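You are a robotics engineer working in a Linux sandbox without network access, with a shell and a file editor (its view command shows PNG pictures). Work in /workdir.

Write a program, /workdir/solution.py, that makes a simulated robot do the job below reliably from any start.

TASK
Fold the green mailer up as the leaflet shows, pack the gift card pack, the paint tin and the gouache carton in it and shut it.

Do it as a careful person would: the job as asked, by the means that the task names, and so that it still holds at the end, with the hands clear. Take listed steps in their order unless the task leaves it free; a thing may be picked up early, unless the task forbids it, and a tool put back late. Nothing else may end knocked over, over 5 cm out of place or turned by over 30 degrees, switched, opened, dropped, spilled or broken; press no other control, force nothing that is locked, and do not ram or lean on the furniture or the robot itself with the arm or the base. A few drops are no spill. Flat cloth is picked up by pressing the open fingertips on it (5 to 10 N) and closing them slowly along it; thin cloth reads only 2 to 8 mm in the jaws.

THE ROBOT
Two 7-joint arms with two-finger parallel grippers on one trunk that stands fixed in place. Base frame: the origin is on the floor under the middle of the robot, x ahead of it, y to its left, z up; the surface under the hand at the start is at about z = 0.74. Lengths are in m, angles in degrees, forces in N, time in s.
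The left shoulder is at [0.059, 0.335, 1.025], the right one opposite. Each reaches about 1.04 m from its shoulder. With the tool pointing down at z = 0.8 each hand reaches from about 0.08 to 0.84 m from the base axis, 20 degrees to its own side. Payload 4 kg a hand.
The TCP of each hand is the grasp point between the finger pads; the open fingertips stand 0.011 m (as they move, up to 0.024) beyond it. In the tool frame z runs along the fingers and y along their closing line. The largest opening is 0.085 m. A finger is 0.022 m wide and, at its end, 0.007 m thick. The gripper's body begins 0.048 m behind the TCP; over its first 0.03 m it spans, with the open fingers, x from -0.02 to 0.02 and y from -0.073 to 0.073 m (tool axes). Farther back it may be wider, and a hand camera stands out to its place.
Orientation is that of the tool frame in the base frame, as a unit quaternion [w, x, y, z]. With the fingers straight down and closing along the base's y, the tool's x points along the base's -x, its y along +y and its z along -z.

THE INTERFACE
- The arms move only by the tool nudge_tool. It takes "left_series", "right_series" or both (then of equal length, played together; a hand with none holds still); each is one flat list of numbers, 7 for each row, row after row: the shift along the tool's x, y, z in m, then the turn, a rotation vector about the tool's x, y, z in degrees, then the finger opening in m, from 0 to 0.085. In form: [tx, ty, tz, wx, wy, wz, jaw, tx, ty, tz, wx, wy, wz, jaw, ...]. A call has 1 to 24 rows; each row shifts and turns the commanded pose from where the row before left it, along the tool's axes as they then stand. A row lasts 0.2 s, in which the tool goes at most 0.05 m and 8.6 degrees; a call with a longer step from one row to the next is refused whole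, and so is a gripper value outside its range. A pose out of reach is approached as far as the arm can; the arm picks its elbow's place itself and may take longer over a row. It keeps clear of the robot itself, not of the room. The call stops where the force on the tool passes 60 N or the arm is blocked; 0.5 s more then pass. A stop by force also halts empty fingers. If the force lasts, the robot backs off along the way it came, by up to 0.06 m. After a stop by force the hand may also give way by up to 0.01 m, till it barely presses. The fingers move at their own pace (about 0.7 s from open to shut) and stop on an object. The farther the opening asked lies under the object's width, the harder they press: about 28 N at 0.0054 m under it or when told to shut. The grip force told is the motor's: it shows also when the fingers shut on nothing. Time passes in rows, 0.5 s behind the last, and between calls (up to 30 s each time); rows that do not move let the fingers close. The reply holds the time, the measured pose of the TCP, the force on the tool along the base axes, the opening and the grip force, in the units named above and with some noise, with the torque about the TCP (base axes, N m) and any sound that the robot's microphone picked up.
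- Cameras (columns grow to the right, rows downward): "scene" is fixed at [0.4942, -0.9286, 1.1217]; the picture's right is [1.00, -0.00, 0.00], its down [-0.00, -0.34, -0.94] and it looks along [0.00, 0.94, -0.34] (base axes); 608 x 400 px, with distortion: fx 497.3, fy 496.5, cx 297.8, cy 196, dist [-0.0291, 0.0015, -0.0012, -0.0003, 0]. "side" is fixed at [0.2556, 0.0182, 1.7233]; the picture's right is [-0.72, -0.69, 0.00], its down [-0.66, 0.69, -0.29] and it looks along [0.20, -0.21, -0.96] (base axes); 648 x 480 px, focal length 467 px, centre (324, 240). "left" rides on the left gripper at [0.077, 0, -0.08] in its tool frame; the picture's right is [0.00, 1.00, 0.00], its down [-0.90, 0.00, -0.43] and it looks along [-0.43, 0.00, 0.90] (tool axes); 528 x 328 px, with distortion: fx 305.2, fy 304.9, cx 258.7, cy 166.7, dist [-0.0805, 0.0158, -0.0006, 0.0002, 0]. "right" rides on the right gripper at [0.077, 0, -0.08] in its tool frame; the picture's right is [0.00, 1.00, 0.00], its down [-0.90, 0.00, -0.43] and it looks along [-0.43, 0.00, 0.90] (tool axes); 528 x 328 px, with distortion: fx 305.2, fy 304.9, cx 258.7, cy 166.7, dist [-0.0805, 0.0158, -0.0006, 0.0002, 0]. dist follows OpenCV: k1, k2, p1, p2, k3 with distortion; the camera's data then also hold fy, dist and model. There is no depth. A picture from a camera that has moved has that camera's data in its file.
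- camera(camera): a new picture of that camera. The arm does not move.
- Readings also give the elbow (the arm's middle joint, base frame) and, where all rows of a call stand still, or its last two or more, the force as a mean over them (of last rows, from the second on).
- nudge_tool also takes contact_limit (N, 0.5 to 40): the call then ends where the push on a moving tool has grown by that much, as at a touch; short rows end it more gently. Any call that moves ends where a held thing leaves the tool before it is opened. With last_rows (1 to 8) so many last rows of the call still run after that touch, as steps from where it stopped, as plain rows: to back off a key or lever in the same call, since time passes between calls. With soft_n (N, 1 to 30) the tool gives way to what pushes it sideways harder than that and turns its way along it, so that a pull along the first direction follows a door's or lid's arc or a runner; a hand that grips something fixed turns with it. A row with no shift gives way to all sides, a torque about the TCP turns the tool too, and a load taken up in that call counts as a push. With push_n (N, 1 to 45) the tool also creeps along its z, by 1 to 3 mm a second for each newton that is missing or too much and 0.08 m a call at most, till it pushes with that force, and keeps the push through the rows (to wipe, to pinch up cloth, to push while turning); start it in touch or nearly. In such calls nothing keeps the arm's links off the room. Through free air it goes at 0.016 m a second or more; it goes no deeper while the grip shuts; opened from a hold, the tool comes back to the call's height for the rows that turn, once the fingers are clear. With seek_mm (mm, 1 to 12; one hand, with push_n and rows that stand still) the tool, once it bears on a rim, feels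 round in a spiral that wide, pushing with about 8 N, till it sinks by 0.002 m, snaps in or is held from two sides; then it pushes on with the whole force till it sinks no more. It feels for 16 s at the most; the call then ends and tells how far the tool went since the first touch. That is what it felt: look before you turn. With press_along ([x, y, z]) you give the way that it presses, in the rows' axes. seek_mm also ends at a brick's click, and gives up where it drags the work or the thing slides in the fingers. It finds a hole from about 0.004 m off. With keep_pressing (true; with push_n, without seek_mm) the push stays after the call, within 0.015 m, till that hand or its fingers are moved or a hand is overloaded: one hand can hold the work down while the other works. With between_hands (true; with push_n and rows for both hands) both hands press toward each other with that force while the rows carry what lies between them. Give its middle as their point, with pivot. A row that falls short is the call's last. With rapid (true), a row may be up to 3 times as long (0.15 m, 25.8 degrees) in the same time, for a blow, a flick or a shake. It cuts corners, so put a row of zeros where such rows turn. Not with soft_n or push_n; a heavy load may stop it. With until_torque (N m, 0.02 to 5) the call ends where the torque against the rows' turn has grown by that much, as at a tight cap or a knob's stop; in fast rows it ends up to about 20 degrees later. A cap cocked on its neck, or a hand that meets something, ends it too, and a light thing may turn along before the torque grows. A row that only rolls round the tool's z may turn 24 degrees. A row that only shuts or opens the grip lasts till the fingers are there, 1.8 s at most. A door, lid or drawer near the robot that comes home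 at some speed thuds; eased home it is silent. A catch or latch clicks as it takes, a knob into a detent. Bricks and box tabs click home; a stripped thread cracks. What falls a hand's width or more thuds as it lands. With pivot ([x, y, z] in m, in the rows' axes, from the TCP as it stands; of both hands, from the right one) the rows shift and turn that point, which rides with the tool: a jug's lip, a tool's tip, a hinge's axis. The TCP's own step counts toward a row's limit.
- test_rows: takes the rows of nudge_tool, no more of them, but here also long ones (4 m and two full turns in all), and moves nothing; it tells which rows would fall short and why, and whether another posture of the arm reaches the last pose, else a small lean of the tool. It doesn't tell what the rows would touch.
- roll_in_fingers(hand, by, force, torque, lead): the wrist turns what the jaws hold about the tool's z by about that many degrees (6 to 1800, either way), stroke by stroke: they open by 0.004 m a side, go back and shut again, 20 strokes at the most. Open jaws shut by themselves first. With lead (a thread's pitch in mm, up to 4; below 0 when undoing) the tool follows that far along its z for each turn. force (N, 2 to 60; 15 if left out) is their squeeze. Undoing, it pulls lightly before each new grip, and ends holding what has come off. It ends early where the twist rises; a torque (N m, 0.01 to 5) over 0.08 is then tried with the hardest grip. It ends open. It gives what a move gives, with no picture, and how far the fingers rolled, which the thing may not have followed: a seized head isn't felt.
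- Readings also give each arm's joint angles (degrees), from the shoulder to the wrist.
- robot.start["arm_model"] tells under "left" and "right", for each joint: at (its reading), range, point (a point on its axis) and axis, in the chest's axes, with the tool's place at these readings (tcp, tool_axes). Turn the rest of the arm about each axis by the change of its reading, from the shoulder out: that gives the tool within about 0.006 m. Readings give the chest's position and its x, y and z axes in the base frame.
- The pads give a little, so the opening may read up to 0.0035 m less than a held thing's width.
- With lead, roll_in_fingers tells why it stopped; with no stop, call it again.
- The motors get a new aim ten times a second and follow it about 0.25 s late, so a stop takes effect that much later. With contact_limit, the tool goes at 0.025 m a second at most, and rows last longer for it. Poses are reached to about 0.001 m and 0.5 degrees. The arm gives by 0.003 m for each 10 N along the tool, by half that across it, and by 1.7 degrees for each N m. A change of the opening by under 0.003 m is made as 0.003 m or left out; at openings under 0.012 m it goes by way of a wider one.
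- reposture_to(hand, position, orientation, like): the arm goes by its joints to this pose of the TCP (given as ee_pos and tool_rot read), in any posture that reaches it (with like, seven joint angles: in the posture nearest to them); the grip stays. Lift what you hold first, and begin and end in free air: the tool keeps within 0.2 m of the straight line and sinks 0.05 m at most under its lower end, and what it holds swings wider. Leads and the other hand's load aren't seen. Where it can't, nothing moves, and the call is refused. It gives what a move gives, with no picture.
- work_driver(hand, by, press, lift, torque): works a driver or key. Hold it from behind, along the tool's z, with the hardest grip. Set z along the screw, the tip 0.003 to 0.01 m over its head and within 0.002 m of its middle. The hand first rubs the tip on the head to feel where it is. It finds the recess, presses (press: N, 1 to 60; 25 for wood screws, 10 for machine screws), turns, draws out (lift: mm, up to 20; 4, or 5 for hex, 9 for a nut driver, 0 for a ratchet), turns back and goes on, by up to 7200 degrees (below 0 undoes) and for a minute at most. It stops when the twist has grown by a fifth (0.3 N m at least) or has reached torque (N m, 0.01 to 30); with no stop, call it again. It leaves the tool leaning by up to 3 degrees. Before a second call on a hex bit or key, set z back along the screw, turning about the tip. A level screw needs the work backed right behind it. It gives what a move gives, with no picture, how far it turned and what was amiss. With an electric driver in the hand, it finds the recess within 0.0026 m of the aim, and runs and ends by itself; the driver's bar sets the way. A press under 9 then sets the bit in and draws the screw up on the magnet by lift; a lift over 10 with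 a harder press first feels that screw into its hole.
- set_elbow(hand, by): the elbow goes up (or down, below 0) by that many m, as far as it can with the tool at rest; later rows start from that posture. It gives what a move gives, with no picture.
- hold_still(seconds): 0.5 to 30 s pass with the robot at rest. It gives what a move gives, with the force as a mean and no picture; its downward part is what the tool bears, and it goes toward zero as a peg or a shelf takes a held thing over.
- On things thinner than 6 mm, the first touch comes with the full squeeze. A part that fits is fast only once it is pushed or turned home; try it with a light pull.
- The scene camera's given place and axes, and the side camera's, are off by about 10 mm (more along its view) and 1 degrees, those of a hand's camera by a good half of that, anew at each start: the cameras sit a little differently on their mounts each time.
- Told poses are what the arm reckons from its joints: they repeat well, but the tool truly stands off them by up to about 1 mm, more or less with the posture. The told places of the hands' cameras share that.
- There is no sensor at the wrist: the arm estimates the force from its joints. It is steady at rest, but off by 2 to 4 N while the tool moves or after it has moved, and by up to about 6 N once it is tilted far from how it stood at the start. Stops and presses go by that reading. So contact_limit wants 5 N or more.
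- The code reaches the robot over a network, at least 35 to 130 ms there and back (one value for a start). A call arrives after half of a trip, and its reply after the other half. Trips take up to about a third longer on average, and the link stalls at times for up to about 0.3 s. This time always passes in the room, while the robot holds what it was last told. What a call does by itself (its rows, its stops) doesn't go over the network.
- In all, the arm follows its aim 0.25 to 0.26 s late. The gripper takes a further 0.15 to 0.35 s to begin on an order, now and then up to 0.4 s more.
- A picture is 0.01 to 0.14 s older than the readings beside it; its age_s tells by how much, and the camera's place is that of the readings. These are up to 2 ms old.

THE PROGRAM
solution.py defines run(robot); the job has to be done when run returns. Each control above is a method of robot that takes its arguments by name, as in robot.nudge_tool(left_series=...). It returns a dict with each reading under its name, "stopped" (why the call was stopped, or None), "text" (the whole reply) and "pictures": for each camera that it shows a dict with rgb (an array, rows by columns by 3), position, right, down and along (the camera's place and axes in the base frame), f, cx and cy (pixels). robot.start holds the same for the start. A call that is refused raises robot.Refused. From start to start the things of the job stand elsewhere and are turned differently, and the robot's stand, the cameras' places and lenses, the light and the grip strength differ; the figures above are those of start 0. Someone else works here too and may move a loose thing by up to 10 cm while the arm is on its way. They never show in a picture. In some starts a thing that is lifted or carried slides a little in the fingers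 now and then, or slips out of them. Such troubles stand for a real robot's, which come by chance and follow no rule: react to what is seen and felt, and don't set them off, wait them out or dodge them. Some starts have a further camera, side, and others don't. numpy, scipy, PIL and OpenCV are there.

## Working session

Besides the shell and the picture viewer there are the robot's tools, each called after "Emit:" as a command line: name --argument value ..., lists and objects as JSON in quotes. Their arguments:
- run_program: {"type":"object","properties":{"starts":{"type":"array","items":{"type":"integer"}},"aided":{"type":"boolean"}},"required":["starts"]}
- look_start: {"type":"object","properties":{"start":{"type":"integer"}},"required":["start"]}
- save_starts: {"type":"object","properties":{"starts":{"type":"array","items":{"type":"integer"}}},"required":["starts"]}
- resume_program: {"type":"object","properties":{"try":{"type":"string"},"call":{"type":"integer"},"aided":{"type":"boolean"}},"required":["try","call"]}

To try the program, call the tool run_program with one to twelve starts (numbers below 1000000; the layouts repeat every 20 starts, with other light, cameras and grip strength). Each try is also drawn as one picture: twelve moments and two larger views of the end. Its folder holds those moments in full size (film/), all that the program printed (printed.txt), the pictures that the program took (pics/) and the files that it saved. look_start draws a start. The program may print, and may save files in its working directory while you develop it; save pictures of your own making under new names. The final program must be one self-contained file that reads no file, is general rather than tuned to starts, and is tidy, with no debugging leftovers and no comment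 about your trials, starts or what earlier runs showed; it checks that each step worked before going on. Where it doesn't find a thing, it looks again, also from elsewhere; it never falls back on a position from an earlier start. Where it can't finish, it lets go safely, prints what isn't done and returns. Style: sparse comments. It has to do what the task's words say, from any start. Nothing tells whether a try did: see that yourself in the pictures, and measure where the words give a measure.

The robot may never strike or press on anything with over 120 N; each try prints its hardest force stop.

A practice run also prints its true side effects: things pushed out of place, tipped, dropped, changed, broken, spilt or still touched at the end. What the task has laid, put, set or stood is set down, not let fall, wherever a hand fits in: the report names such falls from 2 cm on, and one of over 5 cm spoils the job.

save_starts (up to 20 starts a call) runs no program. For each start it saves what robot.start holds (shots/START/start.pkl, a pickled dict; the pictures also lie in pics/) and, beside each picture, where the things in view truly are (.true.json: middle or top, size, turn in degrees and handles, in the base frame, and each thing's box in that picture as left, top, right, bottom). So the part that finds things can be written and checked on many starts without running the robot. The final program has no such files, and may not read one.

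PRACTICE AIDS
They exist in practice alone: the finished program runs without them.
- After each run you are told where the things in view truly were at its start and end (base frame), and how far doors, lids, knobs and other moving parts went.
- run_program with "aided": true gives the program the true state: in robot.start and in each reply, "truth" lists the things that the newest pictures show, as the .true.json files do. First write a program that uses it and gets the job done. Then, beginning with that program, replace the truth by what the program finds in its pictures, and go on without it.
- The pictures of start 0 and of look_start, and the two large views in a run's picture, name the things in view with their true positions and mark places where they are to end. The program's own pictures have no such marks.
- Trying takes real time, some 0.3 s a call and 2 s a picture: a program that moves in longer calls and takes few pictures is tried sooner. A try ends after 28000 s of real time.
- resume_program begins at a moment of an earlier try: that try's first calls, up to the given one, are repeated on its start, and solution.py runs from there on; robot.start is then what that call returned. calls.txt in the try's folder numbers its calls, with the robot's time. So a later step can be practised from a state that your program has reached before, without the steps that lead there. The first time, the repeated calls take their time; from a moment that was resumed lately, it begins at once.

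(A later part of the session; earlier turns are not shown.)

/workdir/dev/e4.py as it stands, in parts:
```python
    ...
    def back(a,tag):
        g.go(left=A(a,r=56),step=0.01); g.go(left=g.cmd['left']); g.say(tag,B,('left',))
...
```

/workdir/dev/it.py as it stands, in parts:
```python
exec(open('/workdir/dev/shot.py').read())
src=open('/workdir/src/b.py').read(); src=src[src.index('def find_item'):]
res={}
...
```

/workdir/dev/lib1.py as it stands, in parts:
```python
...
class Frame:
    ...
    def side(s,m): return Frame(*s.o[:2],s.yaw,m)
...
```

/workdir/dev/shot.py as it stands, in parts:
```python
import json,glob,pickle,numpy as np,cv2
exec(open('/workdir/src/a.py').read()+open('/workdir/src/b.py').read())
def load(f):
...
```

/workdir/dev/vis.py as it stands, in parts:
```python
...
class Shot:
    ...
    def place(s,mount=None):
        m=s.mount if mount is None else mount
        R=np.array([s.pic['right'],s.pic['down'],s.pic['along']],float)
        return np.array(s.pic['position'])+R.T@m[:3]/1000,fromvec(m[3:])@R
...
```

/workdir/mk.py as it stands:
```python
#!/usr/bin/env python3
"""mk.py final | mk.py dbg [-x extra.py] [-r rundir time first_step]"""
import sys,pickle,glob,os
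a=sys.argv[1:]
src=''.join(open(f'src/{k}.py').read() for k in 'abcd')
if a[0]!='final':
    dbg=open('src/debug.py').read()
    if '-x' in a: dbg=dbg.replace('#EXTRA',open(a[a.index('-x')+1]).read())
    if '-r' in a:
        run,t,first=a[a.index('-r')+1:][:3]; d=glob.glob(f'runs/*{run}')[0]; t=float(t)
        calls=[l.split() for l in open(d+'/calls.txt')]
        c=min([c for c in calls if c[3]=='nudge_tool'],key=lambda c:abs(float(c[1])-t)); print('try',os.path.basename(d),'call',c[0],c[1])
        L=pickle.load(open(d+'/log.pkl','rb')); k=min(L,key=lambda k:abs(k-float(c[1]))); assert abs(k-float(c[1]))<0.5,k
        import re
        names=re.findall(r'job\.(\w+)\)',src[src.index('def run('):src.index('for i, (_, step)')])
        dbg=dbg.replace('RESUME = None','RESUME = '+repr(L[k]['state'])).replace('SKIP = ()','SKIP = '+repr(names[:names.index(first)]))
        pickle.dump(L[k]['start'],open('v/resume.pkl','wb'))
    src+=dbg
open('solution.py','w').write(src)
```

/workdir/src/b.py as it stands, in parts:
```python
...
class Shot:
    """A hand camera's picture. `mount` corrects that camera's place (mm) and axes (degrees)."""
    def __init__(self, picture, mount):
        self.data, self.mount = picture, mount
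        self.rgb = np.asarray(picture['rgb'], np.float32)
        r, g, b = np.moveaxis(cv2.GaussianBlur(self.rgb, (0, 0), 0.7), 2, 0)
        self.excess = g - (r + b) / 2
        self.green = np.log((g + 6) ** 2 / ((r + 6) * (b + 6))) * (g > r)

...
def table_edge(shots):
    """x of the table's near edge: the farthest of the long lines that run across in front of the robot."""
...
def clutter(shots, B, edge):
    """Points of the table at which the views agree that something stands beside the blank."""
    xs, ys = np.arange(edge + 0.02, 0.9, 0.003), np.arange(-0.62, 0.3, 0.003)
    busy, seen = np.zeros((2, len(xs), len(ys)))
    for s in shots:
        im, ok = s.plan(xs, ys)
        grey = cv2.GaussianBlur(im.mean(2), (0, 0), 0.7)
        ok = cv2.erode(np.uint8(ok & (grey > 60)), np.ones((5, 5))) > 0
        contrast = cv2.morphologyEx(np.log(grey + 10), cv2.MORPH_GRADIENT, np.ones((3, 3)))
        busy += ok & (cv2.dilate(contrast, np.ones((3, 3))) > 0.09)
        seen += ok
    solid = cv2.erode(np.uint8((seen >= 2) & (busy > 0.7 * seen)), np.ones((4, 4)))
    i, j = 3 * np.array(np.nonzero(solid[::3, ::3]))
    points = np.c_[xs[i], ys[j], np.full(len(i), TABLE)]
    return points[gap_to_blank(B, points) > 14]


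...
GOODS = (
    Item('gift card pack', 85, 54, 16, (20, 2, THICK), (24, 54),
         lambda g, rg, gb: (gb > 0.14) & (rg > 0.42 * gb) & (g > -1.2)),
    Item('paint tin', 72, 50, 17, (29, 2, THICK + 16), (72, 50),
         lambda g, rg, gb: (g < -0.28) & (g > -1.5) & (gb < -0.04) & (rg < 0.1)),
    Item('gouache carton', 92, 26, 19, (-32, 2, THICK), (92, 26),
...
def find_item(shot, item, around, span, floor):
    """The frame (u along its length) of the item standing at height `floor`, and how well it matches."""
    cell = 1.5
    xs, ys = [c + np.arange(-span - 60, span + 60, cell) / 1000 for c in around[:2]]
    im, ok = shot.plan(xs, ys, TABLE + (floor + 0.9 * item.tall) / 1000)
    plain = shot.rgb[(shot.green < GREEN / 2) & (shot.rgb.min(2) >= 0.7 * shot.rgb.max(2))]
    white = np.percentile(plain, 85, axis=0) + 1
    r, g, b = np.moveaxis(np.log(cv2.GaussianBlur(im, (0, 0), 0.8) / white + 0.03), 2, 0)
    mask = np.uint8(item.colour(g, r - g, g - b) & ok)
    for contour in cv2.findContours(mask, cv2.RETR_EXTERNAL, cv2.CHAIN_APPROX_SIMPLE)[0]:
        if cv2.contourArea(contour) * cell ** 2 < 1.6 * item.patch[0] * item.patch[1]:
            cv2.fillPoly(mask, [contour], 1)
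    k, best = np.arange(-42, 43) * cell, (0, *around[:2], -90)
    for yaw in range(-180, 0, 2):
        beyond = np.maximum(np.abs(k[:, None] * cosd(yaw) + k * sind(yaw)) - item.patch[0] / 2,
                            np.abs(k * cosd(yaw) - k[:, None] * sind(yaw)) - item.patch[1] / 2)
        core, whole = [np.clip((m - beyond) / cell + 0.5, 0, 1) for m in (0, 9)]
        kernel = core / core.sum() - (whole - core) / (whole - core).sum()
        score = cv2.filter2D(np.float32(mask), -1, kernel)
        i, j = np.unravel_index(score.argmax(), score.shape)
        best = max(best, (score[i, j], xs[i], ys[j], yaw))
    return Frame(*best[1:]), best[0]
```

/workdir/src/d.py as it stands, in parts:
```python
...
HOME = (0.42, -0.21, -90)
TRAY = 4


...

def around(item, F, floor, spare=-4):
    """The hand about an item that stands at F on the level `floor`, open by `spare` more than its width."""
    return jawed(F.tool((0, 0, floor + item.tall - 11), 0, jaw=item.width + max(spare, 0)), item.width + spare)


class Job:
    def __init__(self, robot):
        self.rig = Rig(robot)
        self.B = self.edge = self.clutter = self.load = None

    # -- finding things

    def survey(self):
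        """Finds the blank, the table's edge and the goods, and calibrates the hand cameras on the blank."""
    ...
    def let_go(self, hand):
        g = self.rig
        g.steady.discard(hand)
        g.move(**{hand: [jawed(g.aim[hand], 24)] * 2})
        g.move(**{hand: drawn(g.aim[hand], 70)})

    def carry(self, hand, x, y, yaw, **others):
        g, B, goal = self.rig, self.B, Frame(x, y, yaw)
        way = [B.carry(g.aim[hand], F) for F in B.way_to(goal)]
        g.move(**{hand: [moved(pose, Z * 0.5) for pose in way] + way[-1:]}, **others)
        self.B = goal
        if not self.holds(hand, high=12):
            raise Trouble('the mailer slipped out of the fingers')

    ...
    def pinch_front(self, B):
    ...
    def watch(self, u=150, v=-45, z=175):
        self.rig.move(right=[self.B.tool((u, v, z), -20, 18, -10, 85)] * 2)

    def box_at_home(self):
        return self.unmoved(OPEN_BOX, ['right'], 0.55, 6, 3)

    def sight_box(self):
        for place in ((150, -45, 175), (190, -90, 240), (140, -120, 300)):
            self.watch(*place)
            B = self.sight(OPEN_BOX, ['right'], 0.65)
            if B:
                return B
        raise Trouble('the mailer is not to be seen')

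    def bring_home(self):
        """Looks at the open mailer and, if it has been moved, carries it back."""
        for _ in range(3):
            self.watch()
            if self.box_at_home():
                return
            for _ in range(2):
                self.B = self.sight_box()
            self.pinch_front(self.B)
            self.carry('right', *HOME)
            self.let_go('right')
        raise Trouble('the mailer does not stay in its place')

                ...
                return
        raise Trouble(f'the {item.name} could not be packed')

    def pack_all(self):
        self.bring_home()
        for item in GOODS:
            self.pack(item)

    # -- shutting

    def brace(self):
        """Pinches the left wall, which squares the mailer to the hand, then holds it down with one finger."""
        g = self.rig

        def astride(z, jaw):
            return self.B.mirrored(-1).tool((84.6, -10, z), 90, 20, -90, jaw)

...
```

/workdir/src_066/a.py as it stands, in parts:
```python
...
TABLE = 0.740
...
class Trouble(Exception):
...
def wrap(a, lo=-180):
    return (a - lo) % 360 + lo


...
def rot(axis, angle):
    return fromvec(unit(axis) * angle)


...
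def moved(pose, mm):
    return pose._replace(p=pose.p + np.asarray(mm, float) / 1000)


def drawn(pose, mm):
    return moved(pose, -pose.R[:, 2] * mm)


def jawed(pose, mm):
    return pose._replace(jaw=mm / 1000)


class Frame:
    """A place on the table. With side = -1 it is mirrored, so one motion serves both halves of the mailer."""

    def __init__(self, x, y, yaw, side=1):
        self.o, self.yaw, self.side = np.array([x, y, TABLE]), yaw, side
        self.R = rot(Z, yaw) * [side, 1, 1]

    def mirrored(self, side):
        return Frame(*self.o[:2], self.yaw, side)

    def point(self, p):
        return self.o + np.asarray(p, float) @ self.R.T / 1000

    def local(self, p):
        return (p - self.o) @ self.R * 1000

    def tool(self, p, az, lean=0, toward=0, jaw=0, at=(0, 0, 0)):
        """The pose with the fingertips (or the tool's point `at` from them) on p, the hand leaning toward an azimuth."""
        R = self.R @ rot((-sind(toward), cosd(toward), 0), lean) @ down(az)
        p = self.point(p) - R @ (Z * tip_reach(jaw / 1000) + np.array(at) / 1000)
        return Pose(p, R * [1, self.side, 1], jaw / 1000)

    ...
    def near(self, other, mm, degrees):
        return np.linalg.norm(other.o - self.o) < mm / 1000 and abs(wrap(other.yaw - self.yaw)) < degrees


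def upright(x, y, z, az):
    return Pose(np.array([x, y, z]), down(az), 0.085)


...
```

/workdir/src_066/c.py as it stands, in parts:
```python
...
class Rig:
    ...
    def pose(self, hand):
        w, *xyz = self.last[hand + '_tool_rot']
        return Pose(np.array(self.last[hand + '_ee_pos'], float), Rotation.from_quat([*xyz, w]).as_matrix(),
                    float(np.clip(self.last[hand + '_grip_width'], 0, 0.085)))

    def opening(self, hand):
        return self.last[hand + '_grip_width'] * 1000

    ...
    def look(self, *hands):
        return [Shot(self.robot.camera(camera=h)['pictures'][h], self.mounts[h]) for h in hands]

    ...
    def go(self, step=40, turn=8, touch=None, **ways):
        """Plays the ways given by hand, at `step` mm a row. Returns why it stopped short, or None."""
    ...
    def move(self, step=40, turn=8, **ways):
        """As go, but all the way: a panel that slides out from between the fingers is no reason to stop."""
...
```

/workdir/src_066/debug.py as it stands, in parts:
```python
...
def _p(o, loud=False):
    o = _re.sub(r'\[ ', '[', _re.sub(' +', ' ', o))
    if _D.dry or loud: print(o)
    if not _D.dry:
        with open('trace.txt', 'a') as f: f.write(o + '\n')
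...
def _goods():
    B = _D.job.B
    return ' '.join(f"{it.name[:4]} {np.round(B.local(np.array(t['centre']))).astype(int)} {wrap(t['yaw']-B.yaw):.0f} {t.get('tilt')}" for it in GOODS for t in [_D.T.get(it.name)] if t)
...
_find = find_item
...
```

View /workdir/v/m117.png

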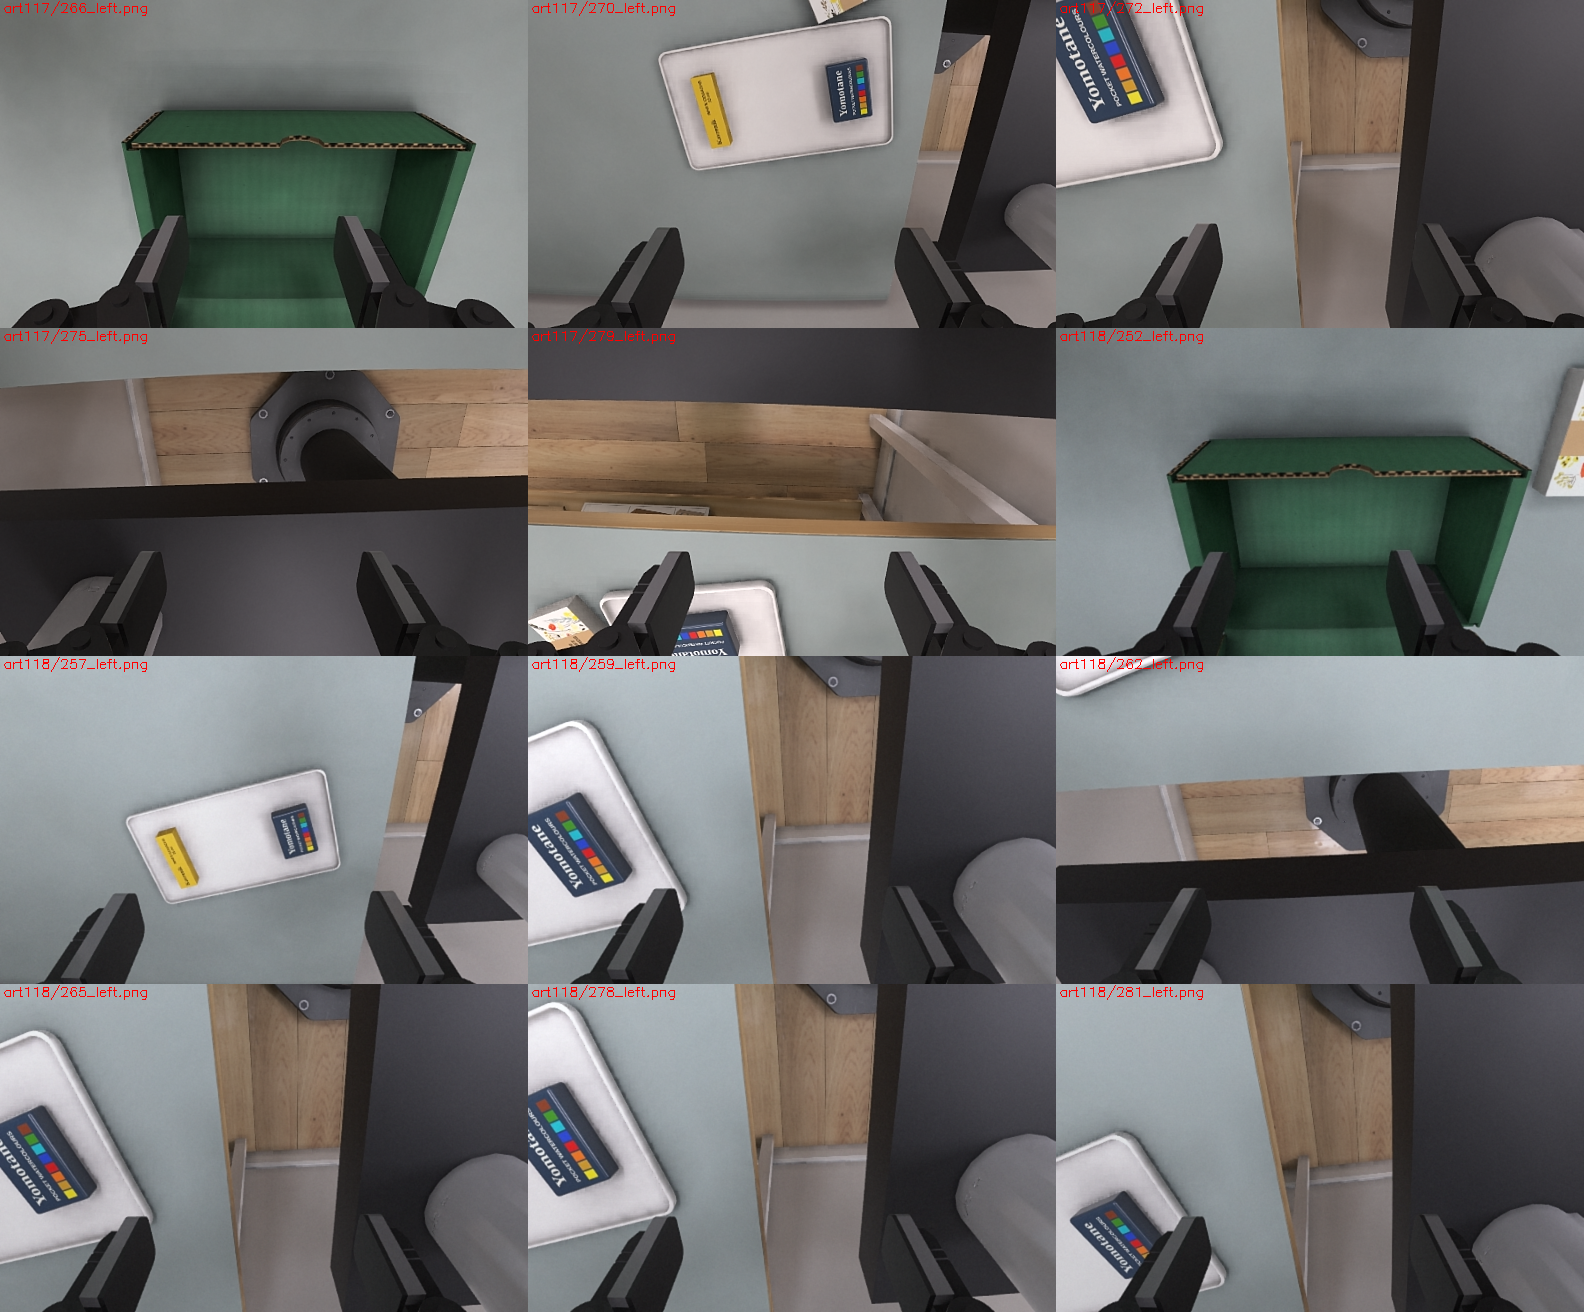

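```bash
cd /workdir && cp solution.py solution_067.py && cat src/debug.py dev/x1.py && ls dev && p=runs/069_start113/pics && python3 dev/mont.py 4 $(ls $p/*_left.png | tail -12 | head -8) && cp v/m.png v/m113.png
```

```text
# ======== development trace (not part of the final program)
import sys as _sys, re as _re, pickle as _pickle, copy as _copy
np.set_printoptions(suppress=True, linewidth=200)
RESUME = None
class _D:
    job = None; T = {}; fresh = {}; n = 0; log = {}; dry = False; tol = 4
def _p(o, loud=False):
    o = _re.sub(r'\[ ', '[', _re.sub(' +', ' ', o))
    if _D.dry or loud: print(o)
    if not _D.dry:
        with open('trace.txt', 'a') as f: f.write(o + '\n')
def _where():
    f = _sys._getframe(1); out = []
    while f:
        if isinstance(f.f_locals.get('self'), Job) and not f.f_code.co_name.startswith(('_', '<', 'unmoved', 'box_at', 'watch')) and f.f_code.co_name != 'bring': out.append(f'{f.f_code.co_name}:{f.f_lineno}')
        f = f.f_back
    return out[0] if out else ''
def _truth():
    m = _D.T.get('green mailer'); B = _D.job.B
    if not m or B is None: return ''
    e = B.local(np.array(m['centre']))
    o = f"| box {e[0]:.0f},{e[1]:.0f},{wrap(m['yaw']-B.yaw):.0f}" + (f" tilt {m['tilt']}" if m.get('tilt') else '') + ' '
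    return o + ' '.join(''.join(w[0] for w in k.split()) + f"={t['now']:.0f}" for k, t in sorted(_D.fresh.items()) if 'now' in t and abs(t['now']) > 1.5 and not (abs(t['now']-90) < _D.tol and ('wall' in k or 'ear' in k)))
def _goods():
    B = _D.job.B
    return ' '.join(f"{it.name[:4]} {np.round(B.local(np.array(t['centre']))).astype(int)} {wrap(t['yaw']-B.yaw):.0f} {t.get('tilt')}" for it in GOODS for t in [_D.T.get(it.name)] if t)
class _Spy:
    def __init__(s, robot): s.r = robot; s.start = robot.start; s.Refused = robot.Refused; s.take(robot.start); _D.dry = type(robot).__name__ == 'Fake'
    def take(s, r):
        if r.get('truth'):
            _D.fresh = {t['name'].replace('green mailer ', ''): t for t in r['truth']}; _D.T.update(_D.fresh)
        return r
    def __getattr__(s, k):
        def call(**kw):
            _D.n += 1; r = s.take(getattr(s.r, k)(**kw))
            if k == 'nudge_tool':
                notes = [l[:150] for l in r['text'].split('\n') if not _re.match(r'(left_|right_|time|chest|stops so far|(left|right) joints allow)', l) and 'as was asked' not in l]
                if notes: _p(f'   NOTE {_D.n} {notes}')
            return r
        return call
def _keep():
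    j = _D.job; g = j.rig
    if _D.dry: return
    st = dict(cmd={h: (p.tolist(), R.tolist(), float(w)) for h, (p, R, w) in g.cmd.items()}, aim={h: (p.tolist(), R.tolist(), float(w)) for h, (p, R, w) in g.aim.items()},
              steady=list(g.steady), mounts={h: m.tolist() for h, m in g.mounts.items()}, B=j.B and [float(x) for x in (*j.B.o[:2], j.B.yaw)], edge=j.edge and float(j.edge))
    _D.log[round(g.last['time'], 1)] = dict(state=st, start={**{k: v for k, v in g.last.items() if k != 'pictures'}, 'truth': list(_D.T.values()), 'pictures': {}})
    if _D.n % 10 == 0 or _D.n < 0: _dump()
def _dump():
    if not _D.dry: _pickle.dump(_D.log, open('log.pkl', 'wb'))
_go = Rig.go
def _spy_go(self, *a, **kw):
    r = _go(self, *a, **kw); B = _D.job.B or Frame(0, 0, 0)
    o = f"[{_D.n}] t={self.last['time']:.1f} {_where()}"
    for h in HANDS:
        if h in kw or h in self.steady:
            p, R, w = self.pose(h); F = self.force(h) @ B.R; e = (p - self.aim[h].p) @ B.R * 1000
            o += f" | {h[0]}" + (f" {np.round(B.local(p + R[:, 2] * tip_reach(w))).astype(int)}" if h in kw else '') + (f" e={np.round(e).astype(int)}" if np.abs(e).max() > 2.5 else '') + (f" F={np.round(F).astype(int)}" if np.abs(F).max() > 4.5 else '') + f" w={w*1000:.1f}"
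    if self.last['left_elbow'][1] > 0.42: o += f" ELBOW {self.last['left_elbow'][1]:.2f}"
    _p(o + ' ' + (_goods() if any(k in o for k in ('approach', 'drag', 'pick', 'bring_over', 'pack', 'grasp', 'set_down', 'look_in', 'reseat')) else _truth())); _keep()
    return r
Rig.go = _spy_go
_fit = fit
def fit(shots, B, model, mounts=()):
    F, q = _fit(shots, B, model, mounts); m = _D.T.get('green mailer')
    _p(f"   FIT {_where()} share {q:.2f} shift {np.round(B.local(F.o)[:2], 1)} {wrap(F.yaw-B.yaw):.1f}" + (f" truth-fit {np.round(F.local(np.array(m['centre']))[:2], 1)} {wrap(m['yaw']-F.yaw):.1f}" if m else '') + (f" {np.round(mounts, 1).tolist()}" if len(mounts) else ''))
    return F, q
_find = find_item
def find_item(shot, item, around, span, floor):
    F, q = _find(shot, item, around, span, floor); t = _D.T.get(item.name)
    _p(f"   ITEM {_where()} {item.name} match {q:.2f} at {np.round(F.o[:2], 3)} {F.yaw}" + (f" truth-fit {np.round(F.local(np.array(t['centre'])), 1)} {wrap(2*(t['yaw']-F.yaw))/2:.0f} tilt {t.get('tilt')}" if t else ''))
    return F, q
_best = best_angle
def best_angle(*a):
    r = _best(*a); _p(f"   ANGLE {_where()} {r}"); return r
_close = Job.close_lid
def _spy_close(self):
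    r = _close(self); _p(f"   PROUD {r:.1f}"); return r
Job.close_lid = _spy_close
_init = Job.__init__
def _spy_init(self, robot):
    _init(self, robot); _D.job = self; g = self.rig
    if RESUME:
        for k in ('cmd', 'aim'):
            for h, (p, R, w) in RESUME[k].items(): getattr(g, k)[h] = Pose(np.array(p), np.array(R), w)
        g.steady = set(RESUME['steady']); self.edge = RESUME['edge']; self.B = Frame(*RESUME['B']); self.clutter = np.array([[0.9, 0.9, TABLE]])
        for h in HANDS: g.mounts[h][:] = RESUME['mounts'][h]
Job.__init__ = _spy_init
SKIP = ()
for _k in SKIP: setattr(Job, _k, lambda self: None)
#EXTRA
_run = run
def run(robot):
    try: _run(_Spy(robot))
    finally:
        _dump()
        if _D.job.B is not None: _p('END ' + _truth() + ' ' + _goods(), True)
# card dropped on the table, tin dropped over the box off its seat, carton dropped while lowering
_DONE=set()
_bo=Job.bring_over
def _bring_over(self):
    g=self.rig; it=self.load
    if it.name not in _DONE:
        _DONE.add(it.name)
        way=[drawn(g.cmd['left'],35)]+[self.over(it,*p) for p in ((-190,-55,45),(-170,-55,82),(-40,-55,82))]
        if 'gift' in it.name: way=way[:2]+[self.over(it,-150,-50,70)]
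        if 'paint' in it.name: way+=[self.over(it,-5,-12,80)]
        if 'goua' in it.name: way+=[self.over(it,-32,-15,82)]
        g.go(left=way); g.go(left=[jawed(g.cmd['left'],it.width+12)]*3); _p('DROP '+_goods())
        return self.bring(jawed(g.cmd['left'],it.width-4),jawed(g.cmd['left'],it.width-4))
    return _bo(self)
Job.bring_over=_bring_over
ang.py
data.py
dry.py
dry2.py
e0.py
e1.py
e10.py
e11.py
e12.py
e13.py
e14.py
e15.py
e16.py
e17.py
e18.py
e2.py
e20.py
e21.py
e3.py
e4.py
e5.py
e6.py
e7.py
e8.py
e9.py
ends.py
f1.py
goods.py
it.py
jumps.py
lib0.py
lib1.py
lid.py
mont.py
ob.py
pole.py
shot.py
t1.py
t2.py
t3.py
t4.py
t5.py
t6.py
vis.py
viz.py
x1.py
x2.py
x3.py
x4.py
```

View /workdir/v/m113.png

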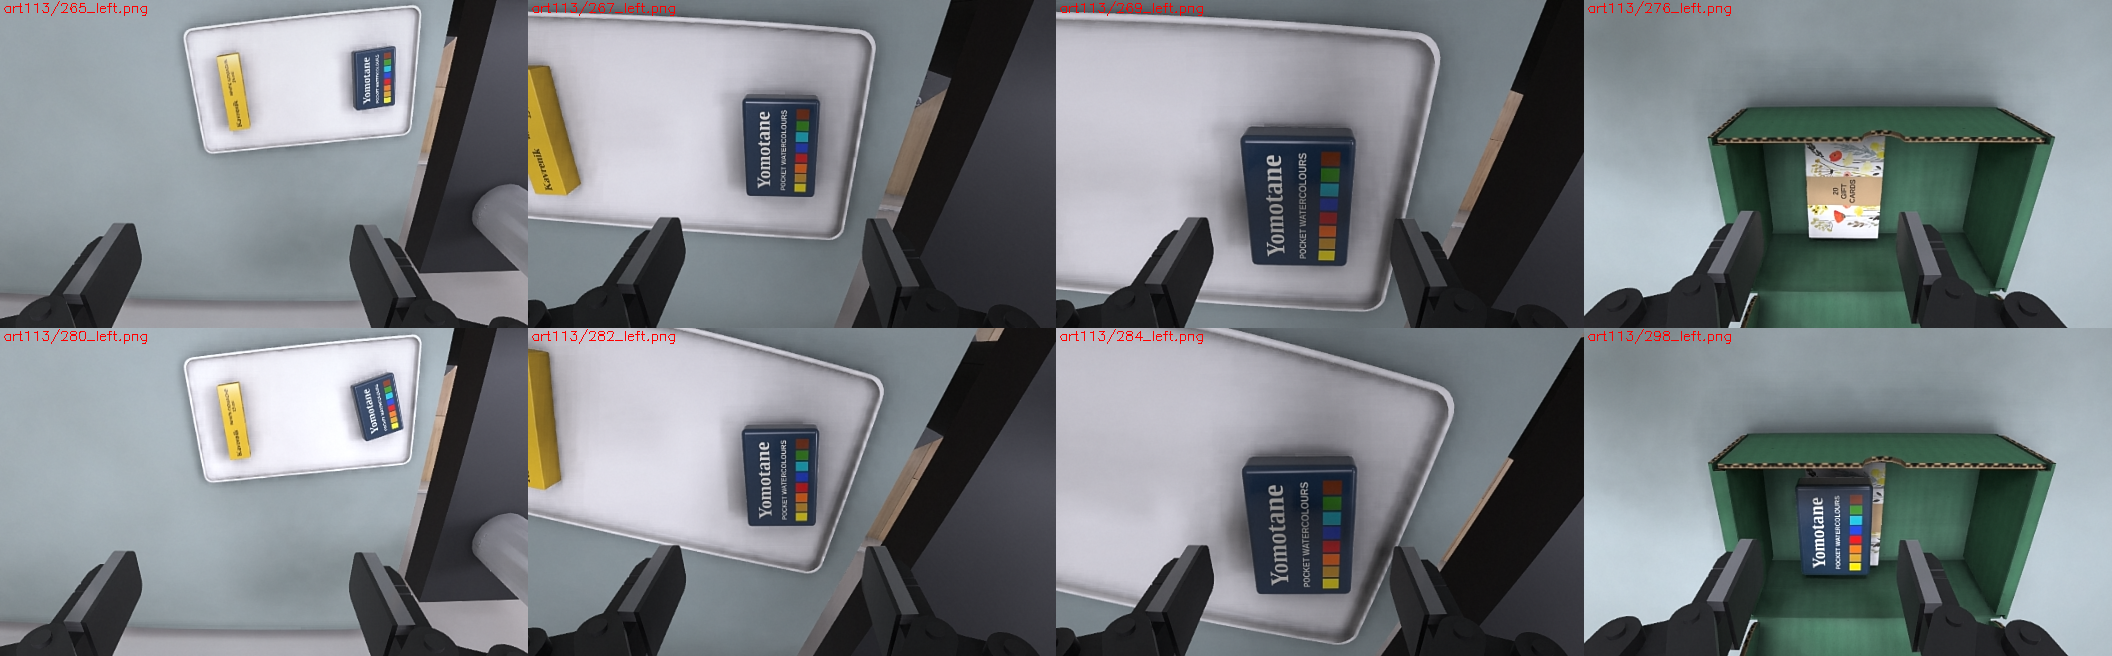

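```bash
cd /workdir && python3 - <<'E'
def sub(f,a,b):
    s=open(f).read(); assert s.count(a)==1,(f,a); open(f,'w').write(s.replace(a,b))
A,B,D,G='src/a.py','src/b.py','src/d.py','src/debug.py'
sub(A,'''    def __init__(self, x, y, yaw, side=1):
        self.o, self.yaw, self.side = np.array([x, y, TABLE]), yaw, side
''','''    def __init__(self, x, y, yaw, side=1, floor=0):
        self.o, self.yaw, self.side, self.floor = np.array([x, y, TABLE + floor / 1000]), yaw, side, floor
''')
sub(A,'''"""A place on the table. With side = -1 it is mirrored, so one motion serves both halves of the mailer."""''',
 '''"""A place `floor` mm above the table. With side = -1 it is mirrored, so one motion serves both halves."""''')
sub(B,'''def find_item(shot, item, around, span, floor):
    """The frame (u along its length) of the item standing at height `floor`, and how well it matches."""
    cell = 1.5
    xs, ys = [c + np.arange(-span - 60, span + 60, cell) / 1000 for c in around[:2]]
''','''def find_item(shot, item, near, span, floor, edge):
    """The frame (u along its length) of the item lying at height `floor` behind the table's edge, and its match."""
    cell = 1.5
    xs, ys = [c + np.arange(-span - 60, span + 60, cell) / 1000 for c in near[:2]]
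''')
sub(B,"mask = np.uint8(item.colour(g, r - g, g - b) & ok)","mask = np.uint8(item.colour(g, r - g, g - b) & ok & (xs[:, None] > edge + 0.012))")
sub(B,"(0, *around[:2], -90)\n    for yaw in range(-180, 0, 2):","(0, *near[:2], -90)\n    for yaw in range(-200, -20, 2):")
sub(B,"return Frame(*best[1:]), best[0]","return Frame(*best[1:], floor=floor), best[0]")
sub(G,'''def find_item(shot, item, around, span, floor):
    F, q = _find(shot, item, around, span, floor);''','''def find_item(shot, item, *a):
    F, q = _find(shot, item, *a);''')
sub(G,'{item.name} match {q:.2f}','{item.name} floor {F.floor} match {q:.2f}')
E
cat > dev/fp.py <<'E'
import sys,glob,json,cv2,numpy as np,time
ns={}; exec(open('src/a.py').read()+open('src/b.py').read(),ns); globals().update(ns)
def load(f):
    d=json.load(open(f[:-3]+'json')); d['rgb']=cv2.imread(f)[...,::-1]; return Shot(d,np.zeros(6))
if __name__=='__main__':
  for run in sys.argv[1:]:
    d=glob.glob('runs/*'+run)[0]; fs=sorted(glob.glob(d+'/pics/*_left.png')); rs=sorted(glob.glob(d+'/pics/*_right.png'))
    edge=table_edge([load(f) for f in fs[1:4]+rs[1:4]]); print(run,'edge',edge)
    for f in fs[1:4]+[f for f in fs if int(f[-12:-9])>200]:
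        s=load(f); c=np.array(s.data['position'])
        if c[2]<1.1: continue
        out=[]
        for it in GOODS:
            F,m=find_item(s,it,(0.45,c[1]+0.077*np.sign(round(s.data['along'][1],1))),230,4,edge); out.append(f'{it.name[:4]} {m:.2f} {np.round(F.o[:2],2)}')
        print('  ',f[-12:-9],np.round(c[:2],2),*out)
E
time python3 dev/fp.py 9_start117 9_start118 7_start100 9_start113 8_start110
```

```text
9_start117 edge 0.2658658418565884
   005 [0.34 0.05] gift 0.87 [0.47 0.16] pain 0.94 [0.38 0.15] goua 0.72 [0.55 0.17]
   010 [ 0.42 -0.03] gift 0.90 [0.46 0.16] pain 0.81 [0.37 0.15] goua 0.79 [0.54 0.17]
   015 [0.42 0.28] gift 0.91 [0.46 0.16] pain 0.95 [0.38 0.15] goua 0.82 [0.55 0.17]
   254 [0.45 0.07] gift 0.90 [0.46 0.16] pain 0.96 [0.38 0.15] goua 0.81 [0.54 0.18]
   270 [0.45 0.07] gift 0.13 [0.37 0.06] pain 0.95 [0.38 0.15] goua 0.80 [0.54 0.18]
9_start118 edge 0.2643604786751501
   005 [0.34 0.05] gift 0.90 [0.48 0.29] pain 0.76 [0.39 0.26] goua 0.54 [0.55 0.3 ]
   010 [ 0.42 -0.03] gift 0.85 [0.49 0.29] pain 0.77 [0.4  0.26] goua 0.61 [0.56 0.3 ]
   015 [0.42 0.28] gift 0.79 [0.48 0.29] pain 0.79 [0.39 0.27] goua 0.33 [0.55 0.31]
   239 [0.45 0.07] gift 0.85 [0.49 0.29] pain 0.77 [0.4  0.26] goua 0.73 [0.57 0.31]
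   257 [0.45 0.07] gift 0.11 [0.56 0.28] pain 0.77 [0.4  0.26] goua 0.72 [0.57 0.31]
7_start100 edge 0.26152706887985533
   005 [0.34 0.05] gift 0.92 [0.44 0.15] pain 0.90 [0.35 0.13] goua 0.60 [0.52 0.16]
   010 [ 0.42 -0.03] gift 0.85 [0.45 0.14] pain 0.77 [0.36 0.12] goua 0.77 [0.53 0.15]
   015 [0.42 0.28] gift 0.93 [0.45 0.15] pain 0.90 [0.36 0.14] goua 0.80 [0.54 0.17]
   260 [0.45 0.07] gift 0.92 [0.45 0.14] pain 0.93 [0.36 0.12] goua 0.78 [0.53 0.15]
   283 [0.45 0.07] gift 0.09 [0.34 0.11] pain 0.93 [0.36 0.12] goua 0.75 [0.53 0.15]
   305 [0.45 0.07] gift 0.00 [0.45 0.15] pain 0.02 [0.65 0.41] goua 0.76 [0.53 0.15]
   323 [0.45 0.07] gift 0.00 [0.45 0.15] pain 0.01 [0.73 0.44] goua 0.00 [0.45 0.15]
   326 [0.34 0.2 ] gift 0.00 [0.45 0.2 ] pain 0.12 [ 0.69 -0.09] goua 0.65 [ 0.36 -0.07]
9_start113 edge 0.20966990309441452
   004 [0.34 0.05] gift 0.85 [0.4  0.13] pain 0.33 [0.32 0.12] goua 0.85 [0.48 0.14]
   009 [ 0.42 -0.03] gift 0.83 [0.4  0.14] pain 0.81 [0.31 0.13] goua 0.91 [0.48 0.15]
   014 [0.42 0.28] gift 0.89 [0.39 0.14] pain 0.93 [0.3  0.13] goua 0.57 [0.47 0.15]
   243 [0.45 0.07] gift 0.86 [0.4  0.14] pain 0.94 [0.31 0.13] goua 0.94 [0.48 0.15]
   265 [0.45 0.07] gift 0.30 [0.23 0.2 ] pain 0.94 [0.31 0.13] goua 0.93 [0.48 0.15]
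   280 [0.45 0.07] gift 0.33 [0.23 0.2 ] pain 0.96 [0.31 0.13] goua 0.94 [0.48 0.15]
   302 [0.45 0.07] gift 0.33 [0.23 0.2 ] pain 0.00 [0.19 0.1 ] goua 0.89 [0.48 0.15]
8_start110 edge 0.2633595769994167
   005 [0.34 0.05] gift 0.88 [0.44 0.14] pain 0.89 [0.35 0.13] goua 0.76 [0.52 0.15]
   010 [ 0.42 -0.03] gift 0.87 [0.45 0.14] pain 0.79 [0.36 0.12] goua 0.82 [0.53 0.15]
   015 [0.42 0.28] gift 0.89 [0.45 0.15] pain 0.92 [0.36 0.14] goua 0.89 [0.53 0.16]
   238 [0.45 0.07] gift 0.89 [0.45 0.14] pain 0.94 [0.36 0.13] goua 0.86 [0.53 0.15]
   260 [0.45 0.07] gift 0.09 [0.34 0.12] pain 0.83 [0.36 0.12] goua 0.82 [0.53 0.15]
   276 [0.45 0.07] gift 0.07 [0.35 0.08] pain 0.58 [0.36 0.07] goua 0.80 [0.53 0.15]
   302 [0.45 0.07] gift 0.00 [0.48 0.18] pain 0.02 [0.68 0.43] goua 0.80 [0.53 0.15]
real	0m35.645s
user	0m35.111s
sys	0m0.703s
```

```bash
cd /workdir && python3 - <<'E'
def sub(f,a,b):
    s=open(f).read(); assert s.count(a)==1,(f,a); open(f,'w').write(s.replace(a,b))
def between(f,a,b,new):
    s=open(f).read(); i=s.index(a); j=s.index(b,i); open(f,'w').write(s[:i]+new+s[j:])
A,B,C,D,G='src/a.py','src/b.py','src/c.py','src/d.py','src/debug.py'
sub(B,"edge + 0.012","edge + 0.02")
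sub(D,"TRAY = 4\n","ASIDE = (0.43, -0.28, -90)\nTRAY, RIM = 4, 65\n")
between(D,"def around(","class Job:",'''def around(item, F, above=0, spare=-4):
    """The hand about an item that lies at F, or `above` that, open by `spare` more than its width."""
    return jawed(F.tool((0, 0, above + item.tall - 11), 0, jaw=item.width + max(spare, 0)), item.width + spare)


''')
between(D,"    def bring_home(self):","    # -- shutting",'''    def shift_box(self, place):
        for _ in range(2):
            self.B = self.sight_box()
        self.pinch_front(self.B)
        self.carry('right', *place)
        self.let_go('right')
        self.watch()

    def bring_home(self):
        """Looks at the open mailer and, if it has been moved, carries it back."""
        self.watch()
        for _ in range(3):
            if self.B.near(Frame(*HOME), 10, 5) and self.box_in_place():
                return
            self.shift_box(HOME)
        raise Trouble('the mailer does not stay in its place')

    def outside(self, F):
        """How far (mm) F lies outside the mailer's walls."""
        return (np.abs(self.B.local(F.o)[:2]) - (89, 55)).max()

    def spot(self, item, near, span, floor, least):
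        """Where the left camera sees the item, on the level `floor` or on top of the mailer's walls; else None."""
        shot = self.rig.look('left')[0]
        F, match = find_item(shot, item, near, span, floor, self.edge)
        perched, other = find_item(shot, item, self.B.o, 100, RIM, self.edge)
        if other > match and abs(self.outside(perched)) < item.length / 2:
            F, match = perched, other
        return F if match > least else None

    def sightings(self, item):
        """Looks over the table for the item, from one place after another."""
        g = self.rig
        for x, y, az in 2 * [(0.45, 0.15, -90), (0.42, 0, 180), (0.42, 0.2, 180), (0.45, 0.3, 90), (0.42, -0.1, -90)]:
            g.move(left=moved(g.aim['left'], Z * max(0, 1050 - 1000 * g.aim['left'].p[2])))
            g.move(left=[upright(x, y, 1.05, az)] * 2)
            F = self.spot(item, (0.45, y), 230, TRAY, 0.5)
            if F:
                yield F
        raise Trouble(f'the {item.name} is not to be seen')

    def in_box(self, F):
        return self.outside(F) < -5 and F.floor < RIM

    def over(self, item, u, v, floor, spare=-4):
        return around(item, Frame(*self.B.point((u, v, 0))[:2], self.B.yaw - 90), floor, spare)

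    def grips(self, item):
        return abs(self.rig.opening('left') - item.width) < 2.6

    def grasp(self, item, F, spare):
        """Goes down about the item and grips it. `load` is then the item as it lies, flat or on its side."""
        g = self.rig
        g.go(step=5, touch=8, left=around(item, F, 0, spare))
        short = max(0, 1000 * (g.pose('left').p - g.aim['left'].p)[2])
        if short > 5:
            return False
        for lying in (item, item._replace(width=item.tall, tall=item.width)):
            g.go(left=[around(lying, F, short, s) for s in (4, -4, -4)])
            if self.grips(lying):
                self.load = lying
                return True
        g.move(left=[jawed(g.cmd['left'], item.width + spare)] * 2)
        return False

    def approach(self, item, F):
        """Hovers over the item in two stages. Returns where it is seen, or None, and whether the hand is over it."""
        for above in (100, 30):
            self.rig.move(left=around(item, F, above, 24))
            seen = self.spot(item, F.o, 120, TRAY, 0.5)
            if not seen or np.linalg.norm(seen.o - F.o) > 0.012:
                return seen, False
            F = seen if above > 50 else F
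        return F, True

    def drag(self, item, F, mm):
        """Slides the item sideways under the fingertips, to make room for the fingers beside it."""
        g = self.rig
        g.move(left=[F.tool((0, 0, item.tall + z), 0) for z in (56, 56, 56, 11)])
        g.go(step=3, touch=7, left=F.tool((0, 0, item.tall - 8), 0))
        g.move(step=5, left=moved(g.cmd['left'], F.R @ (0, mm, -1)))
        g.move(left=drawn(g.cmd['left'], 60))

    def pick(self, item):
        """Takes the item up from wherever it lies; False if that is in the mailer."""
        g, F, sightings, shifts = self.rig, None, self.sightings(item), [0, 28, -56, 56]
        for _ in range(12):
            F = F or next(sightings)
            if self.in_box(F):
                return False
            if self.outside(F) < 70 and F.floor < RIM and not self.B.near(Frame(*ASIDE), 10, 5):
                g.move(left=upright(0.42, 0.05, 1.05, 180))
                self.shift_box(ASIDE)
            F, over_it = self.approach(item, F)
            if over_it and self.grasp(item, F, 18):
                return True
            g.move(left=drawn(g.cmd['left'], 50))
            shift = over_it and F.floor < RIM and shifts and shifts.pop(0)
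            if shift:
                self.drag(item, F, shift)
        raise Trouble(f'the {item.name} could not be picked up')

    def bring(self, *way, **how):
        """Moves the load; False if it has slipped out."""
        self.rig.go(left=list(way), **how)
        if not self.grips(self.load):
            self.load = None
        return bool(self.load)

    def bring_over(self):
        """Takes the load past the lid's wing to above its seat, once the mailer is seen in its place."""
        item, parked = self.load, drawn(self.rig.cmd['left'], 35)
        (u, v, _), front, past = item.seat, 20 - item.length / 2, item.width / 2 - 62
        stations = (-190, -45, 45), (-165, front, 80), (past, front, 80), (past + 10, v, 80), (u, v, 80)
        for _ in range(3):
            way = [self.over(item, *p) for p in stations]
            if not (self.bring(parked) and self.bring(way[0])):
                return False
            if self.box_in_place():
                if not self.bring(*way[1:]):
                    return False
                if self.box_in_place():
                    return True
                if not self.bring(*way[::-1]):
                    return False
            parked = around(item, Frame(0.42, 0.12, -180), 45)
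            if not self.bring(parked):
                return False
            self.bring_home()
        raise Trouble('the mailer does not stay in its place')

    def set_down(self):
        g, item, (u, v, floor) = self.rig, self.load, self.load.seat
        seated = (self.bring(self.over(item, u, v, floor + 18), step=15, touch=15)
                  and self.bring(self.over(item, u, v, floor - 3), step=3, touch=7))
        g.move(left=[jawed(g.cmd['left'], item.width + 7)] * 3)
        self.load = None
        return seated

    def look_in(self, item):
        """Where the item lies in the mailer, or None."""
        g = self.rig
        u, _, z = self.B.local(g.cmd['left'].p)
        g.move(left=moved(g.cmd['left'], Z * max(0, 100 - z)))
        way = [(-190, -55, max(z, 100)), (-190, -55, 100), (-40, -55, 100)] if u < -100 or z > 150 else []
        g.move(left=[self.over(item, *p, 7) for p in way + [(item.seat[0], -30, 100)] * 2])
        F = self.spot(item, self.B.o, 70, item.seat[2], 0.45)
        return F if F and self.in_box(F) else None

    def reseat(self, item, F, laid):
        """Sets an item that fell in or lies off its seat down anew; False if there is no need or no room for the hand."""
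        (u, v, floor), place, azimuth = item.seat, self.B.local(F.o)[:2], wrap(F.yaw - self.B.yaw)
        hand = np.abs(rot(Z, azimuth)[:2, 1]) * (item.width / 2 + 34 - floor / 2)
        seated = laid and np.linalg.norm(place - (u, v)) < 9 and abs(azimuth + 90) < 9
        if seated or azimuth > 30 or (np.abs(place) + hand > (88, 60)).any():
            return False
        self.rig.move(left=around(item, F, 80 - floor, 12))
        if self.grasp(item, F, 12):
            if self.bring(around(self.load, F, 25), self.over(self.load, u, v, floor + 25), step=10):
                self.set_down()
        return True

    def pack(self, item):
        for _ in range(4):
            picked = self.pick(item)
            laid = picked and self.bring_over() and self.set_down()
            F = self.look_in(item)
            for again in (False, True):
                if F and self.reseat(item, F, laid or again):
                    F = self.look_in(item) or F
            self.rig.move(left=[self.over(item, u, -55, 100, 7) for u in (-40, -190)])
            if F or laid or not picked:
                return
        raise Trouble(f'the {item.name} could not be packed')

    def pack_all(self):
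        for item in GOODS:
            self.bring_home()
            self.pack(item)

''')
s=open(D).read().replace('box_at_home','box_in_place'); open(D,'w').write(s)
sub(G,"'unmoved', 'box_at', 'watch'","'unmoved', 'box_in', 'watch', 'spot'")
sub(G,'''+ f" w={w*1000:.1f}"''','''+ (f" T={np.round(np.array(self.last[h + '_ft_torque']) @ R, 2)}" if r and 'grasp' in o else '') + f" w={w*1000:.1f}"''')
E
grep -n "find_item\|seek" dev/dry2.py | head; ./mk.py dbg && python3 dev/dry2.py 0 2>&1 | tail -8
```

```text
13:    ns['find_item']=lambda s,it,o,span,fl:(Frame(*T[it.name]['centre'][:2],T[it.name]['yaw']),1) if span!=70 else (Frame(*Frame(0.42,-0.21,-90).point(it.seat)[:2],-180),1)
== layout 0 0.265
DRY 1 survey 548 g.move(**{h: [upright(x, y, z, az)] * 3 for h, (x, y, az) in {'right q7': 169.06}
DRY 65 lock_side 772 g.move(step=3, **{h: [astride(z, width + 3)] * 2}) {'hands 19-13': 0.011}
DRY 117 swing_panel 829 g.move(**{hand: [moved(drawn(fork(0, 70), 100), Z * 25), dra {'right q6': 110.408}
172 calls 364 s
Stopped, as <lambda>() takes 5 positional arguments but 6 were given. Not done: pack the goods; shut the lid
```

```bash
cd /workdir && python3 - <<'E'
s=open('dev/dry2.py').read()
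s=s.replace("lambda s,it,o,span,fl:(Frame(*T[it.name]['centre'][:2],T[it.name]['yaw']),1) if span!=70 else (Frame(*Frame(0.42,-0.21,-90).point(it.seat)[:2],-180),1)",
"lambda s,it,o,span,fl,e:(Frame(*T[it.name]['centre'][:2],T[it.name]['yaw'],floor=fl),1*(fl<60)) if span!=70 else (Frame(*Frame(0.42,-0.21,-90).point(it.seat)[:2],-180,floor=fl),1)")
open('dev/dry2.py','w').write(s)
E
python3 dev/dry2.py 0 2>&1 | tail -5
cat > dev/mkdrop.py <<'E'
#!/usr/bin/env python3
"""mkdrop.py "{'gift':[u,...],...}" : drop each item at those u on the crossing"""
import sys
open('dev/x5.py','w').write('''_DROPS=%s
_bo=Job.bring_over
def _bring_over(self):
    g=self.rig; it=self.load; todo=_DROPS.get(it.name[:4])
    if todo:
        at=todo.pop(0); front=20-it.length/2; past=it.width/2-62
        way=[drawn(g.cmd['left'],35)]+[self.over(it,*p) for p in ((-190,-45,45),(-165,front,80))]
        way+=[self.over(it,at,np.interp(at,[past,past+10],[front,2]),80)]
        if at>past: way.insert(-1,self.over(it,past,front,80))
        g.go(left=way); g.go(left=[jawed(g.cmd['left'],it.width+10)]*3); _p('DROP %%s %%s '%%(it.name,at)+_goods(),True)
        return self.bring(jawed(g.cmd['left'],it.width-4),jawed(g.cmd['left'],it.width-4))
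    return _bo(self)
Job.bring_over=_bring_over
'''%sys.argv[1])
E
chmod +x dev/mkdrop.py; dev/mkdrop.py "{'gift':[-75],'pain':[-118],'goua':[-84]}" && ./mk.py dbg -x dev/x5.py -r 055_start29 391.4 pack_all
```

```text
DRY 1 survey 548 g.move(**{h: [upright(x, y, z, az)] * 3 for h, (x, y, az) in {'right q7': 169.06}
DRY 65 lock_side 772 g.move(step=3, **{h: [astride(z, width + 3)] * 2}) {'hands 19-13': 0.011}
DRY 117 swing_panel 829 g.move(**{hand: [moved(drawn(fork(0, 70), 100), Z * 25), dra {'right q6': 110.408}
240 calls 470 s
The mailer is folded, packed and shut.
try 055_start29 call 193 391.4
```

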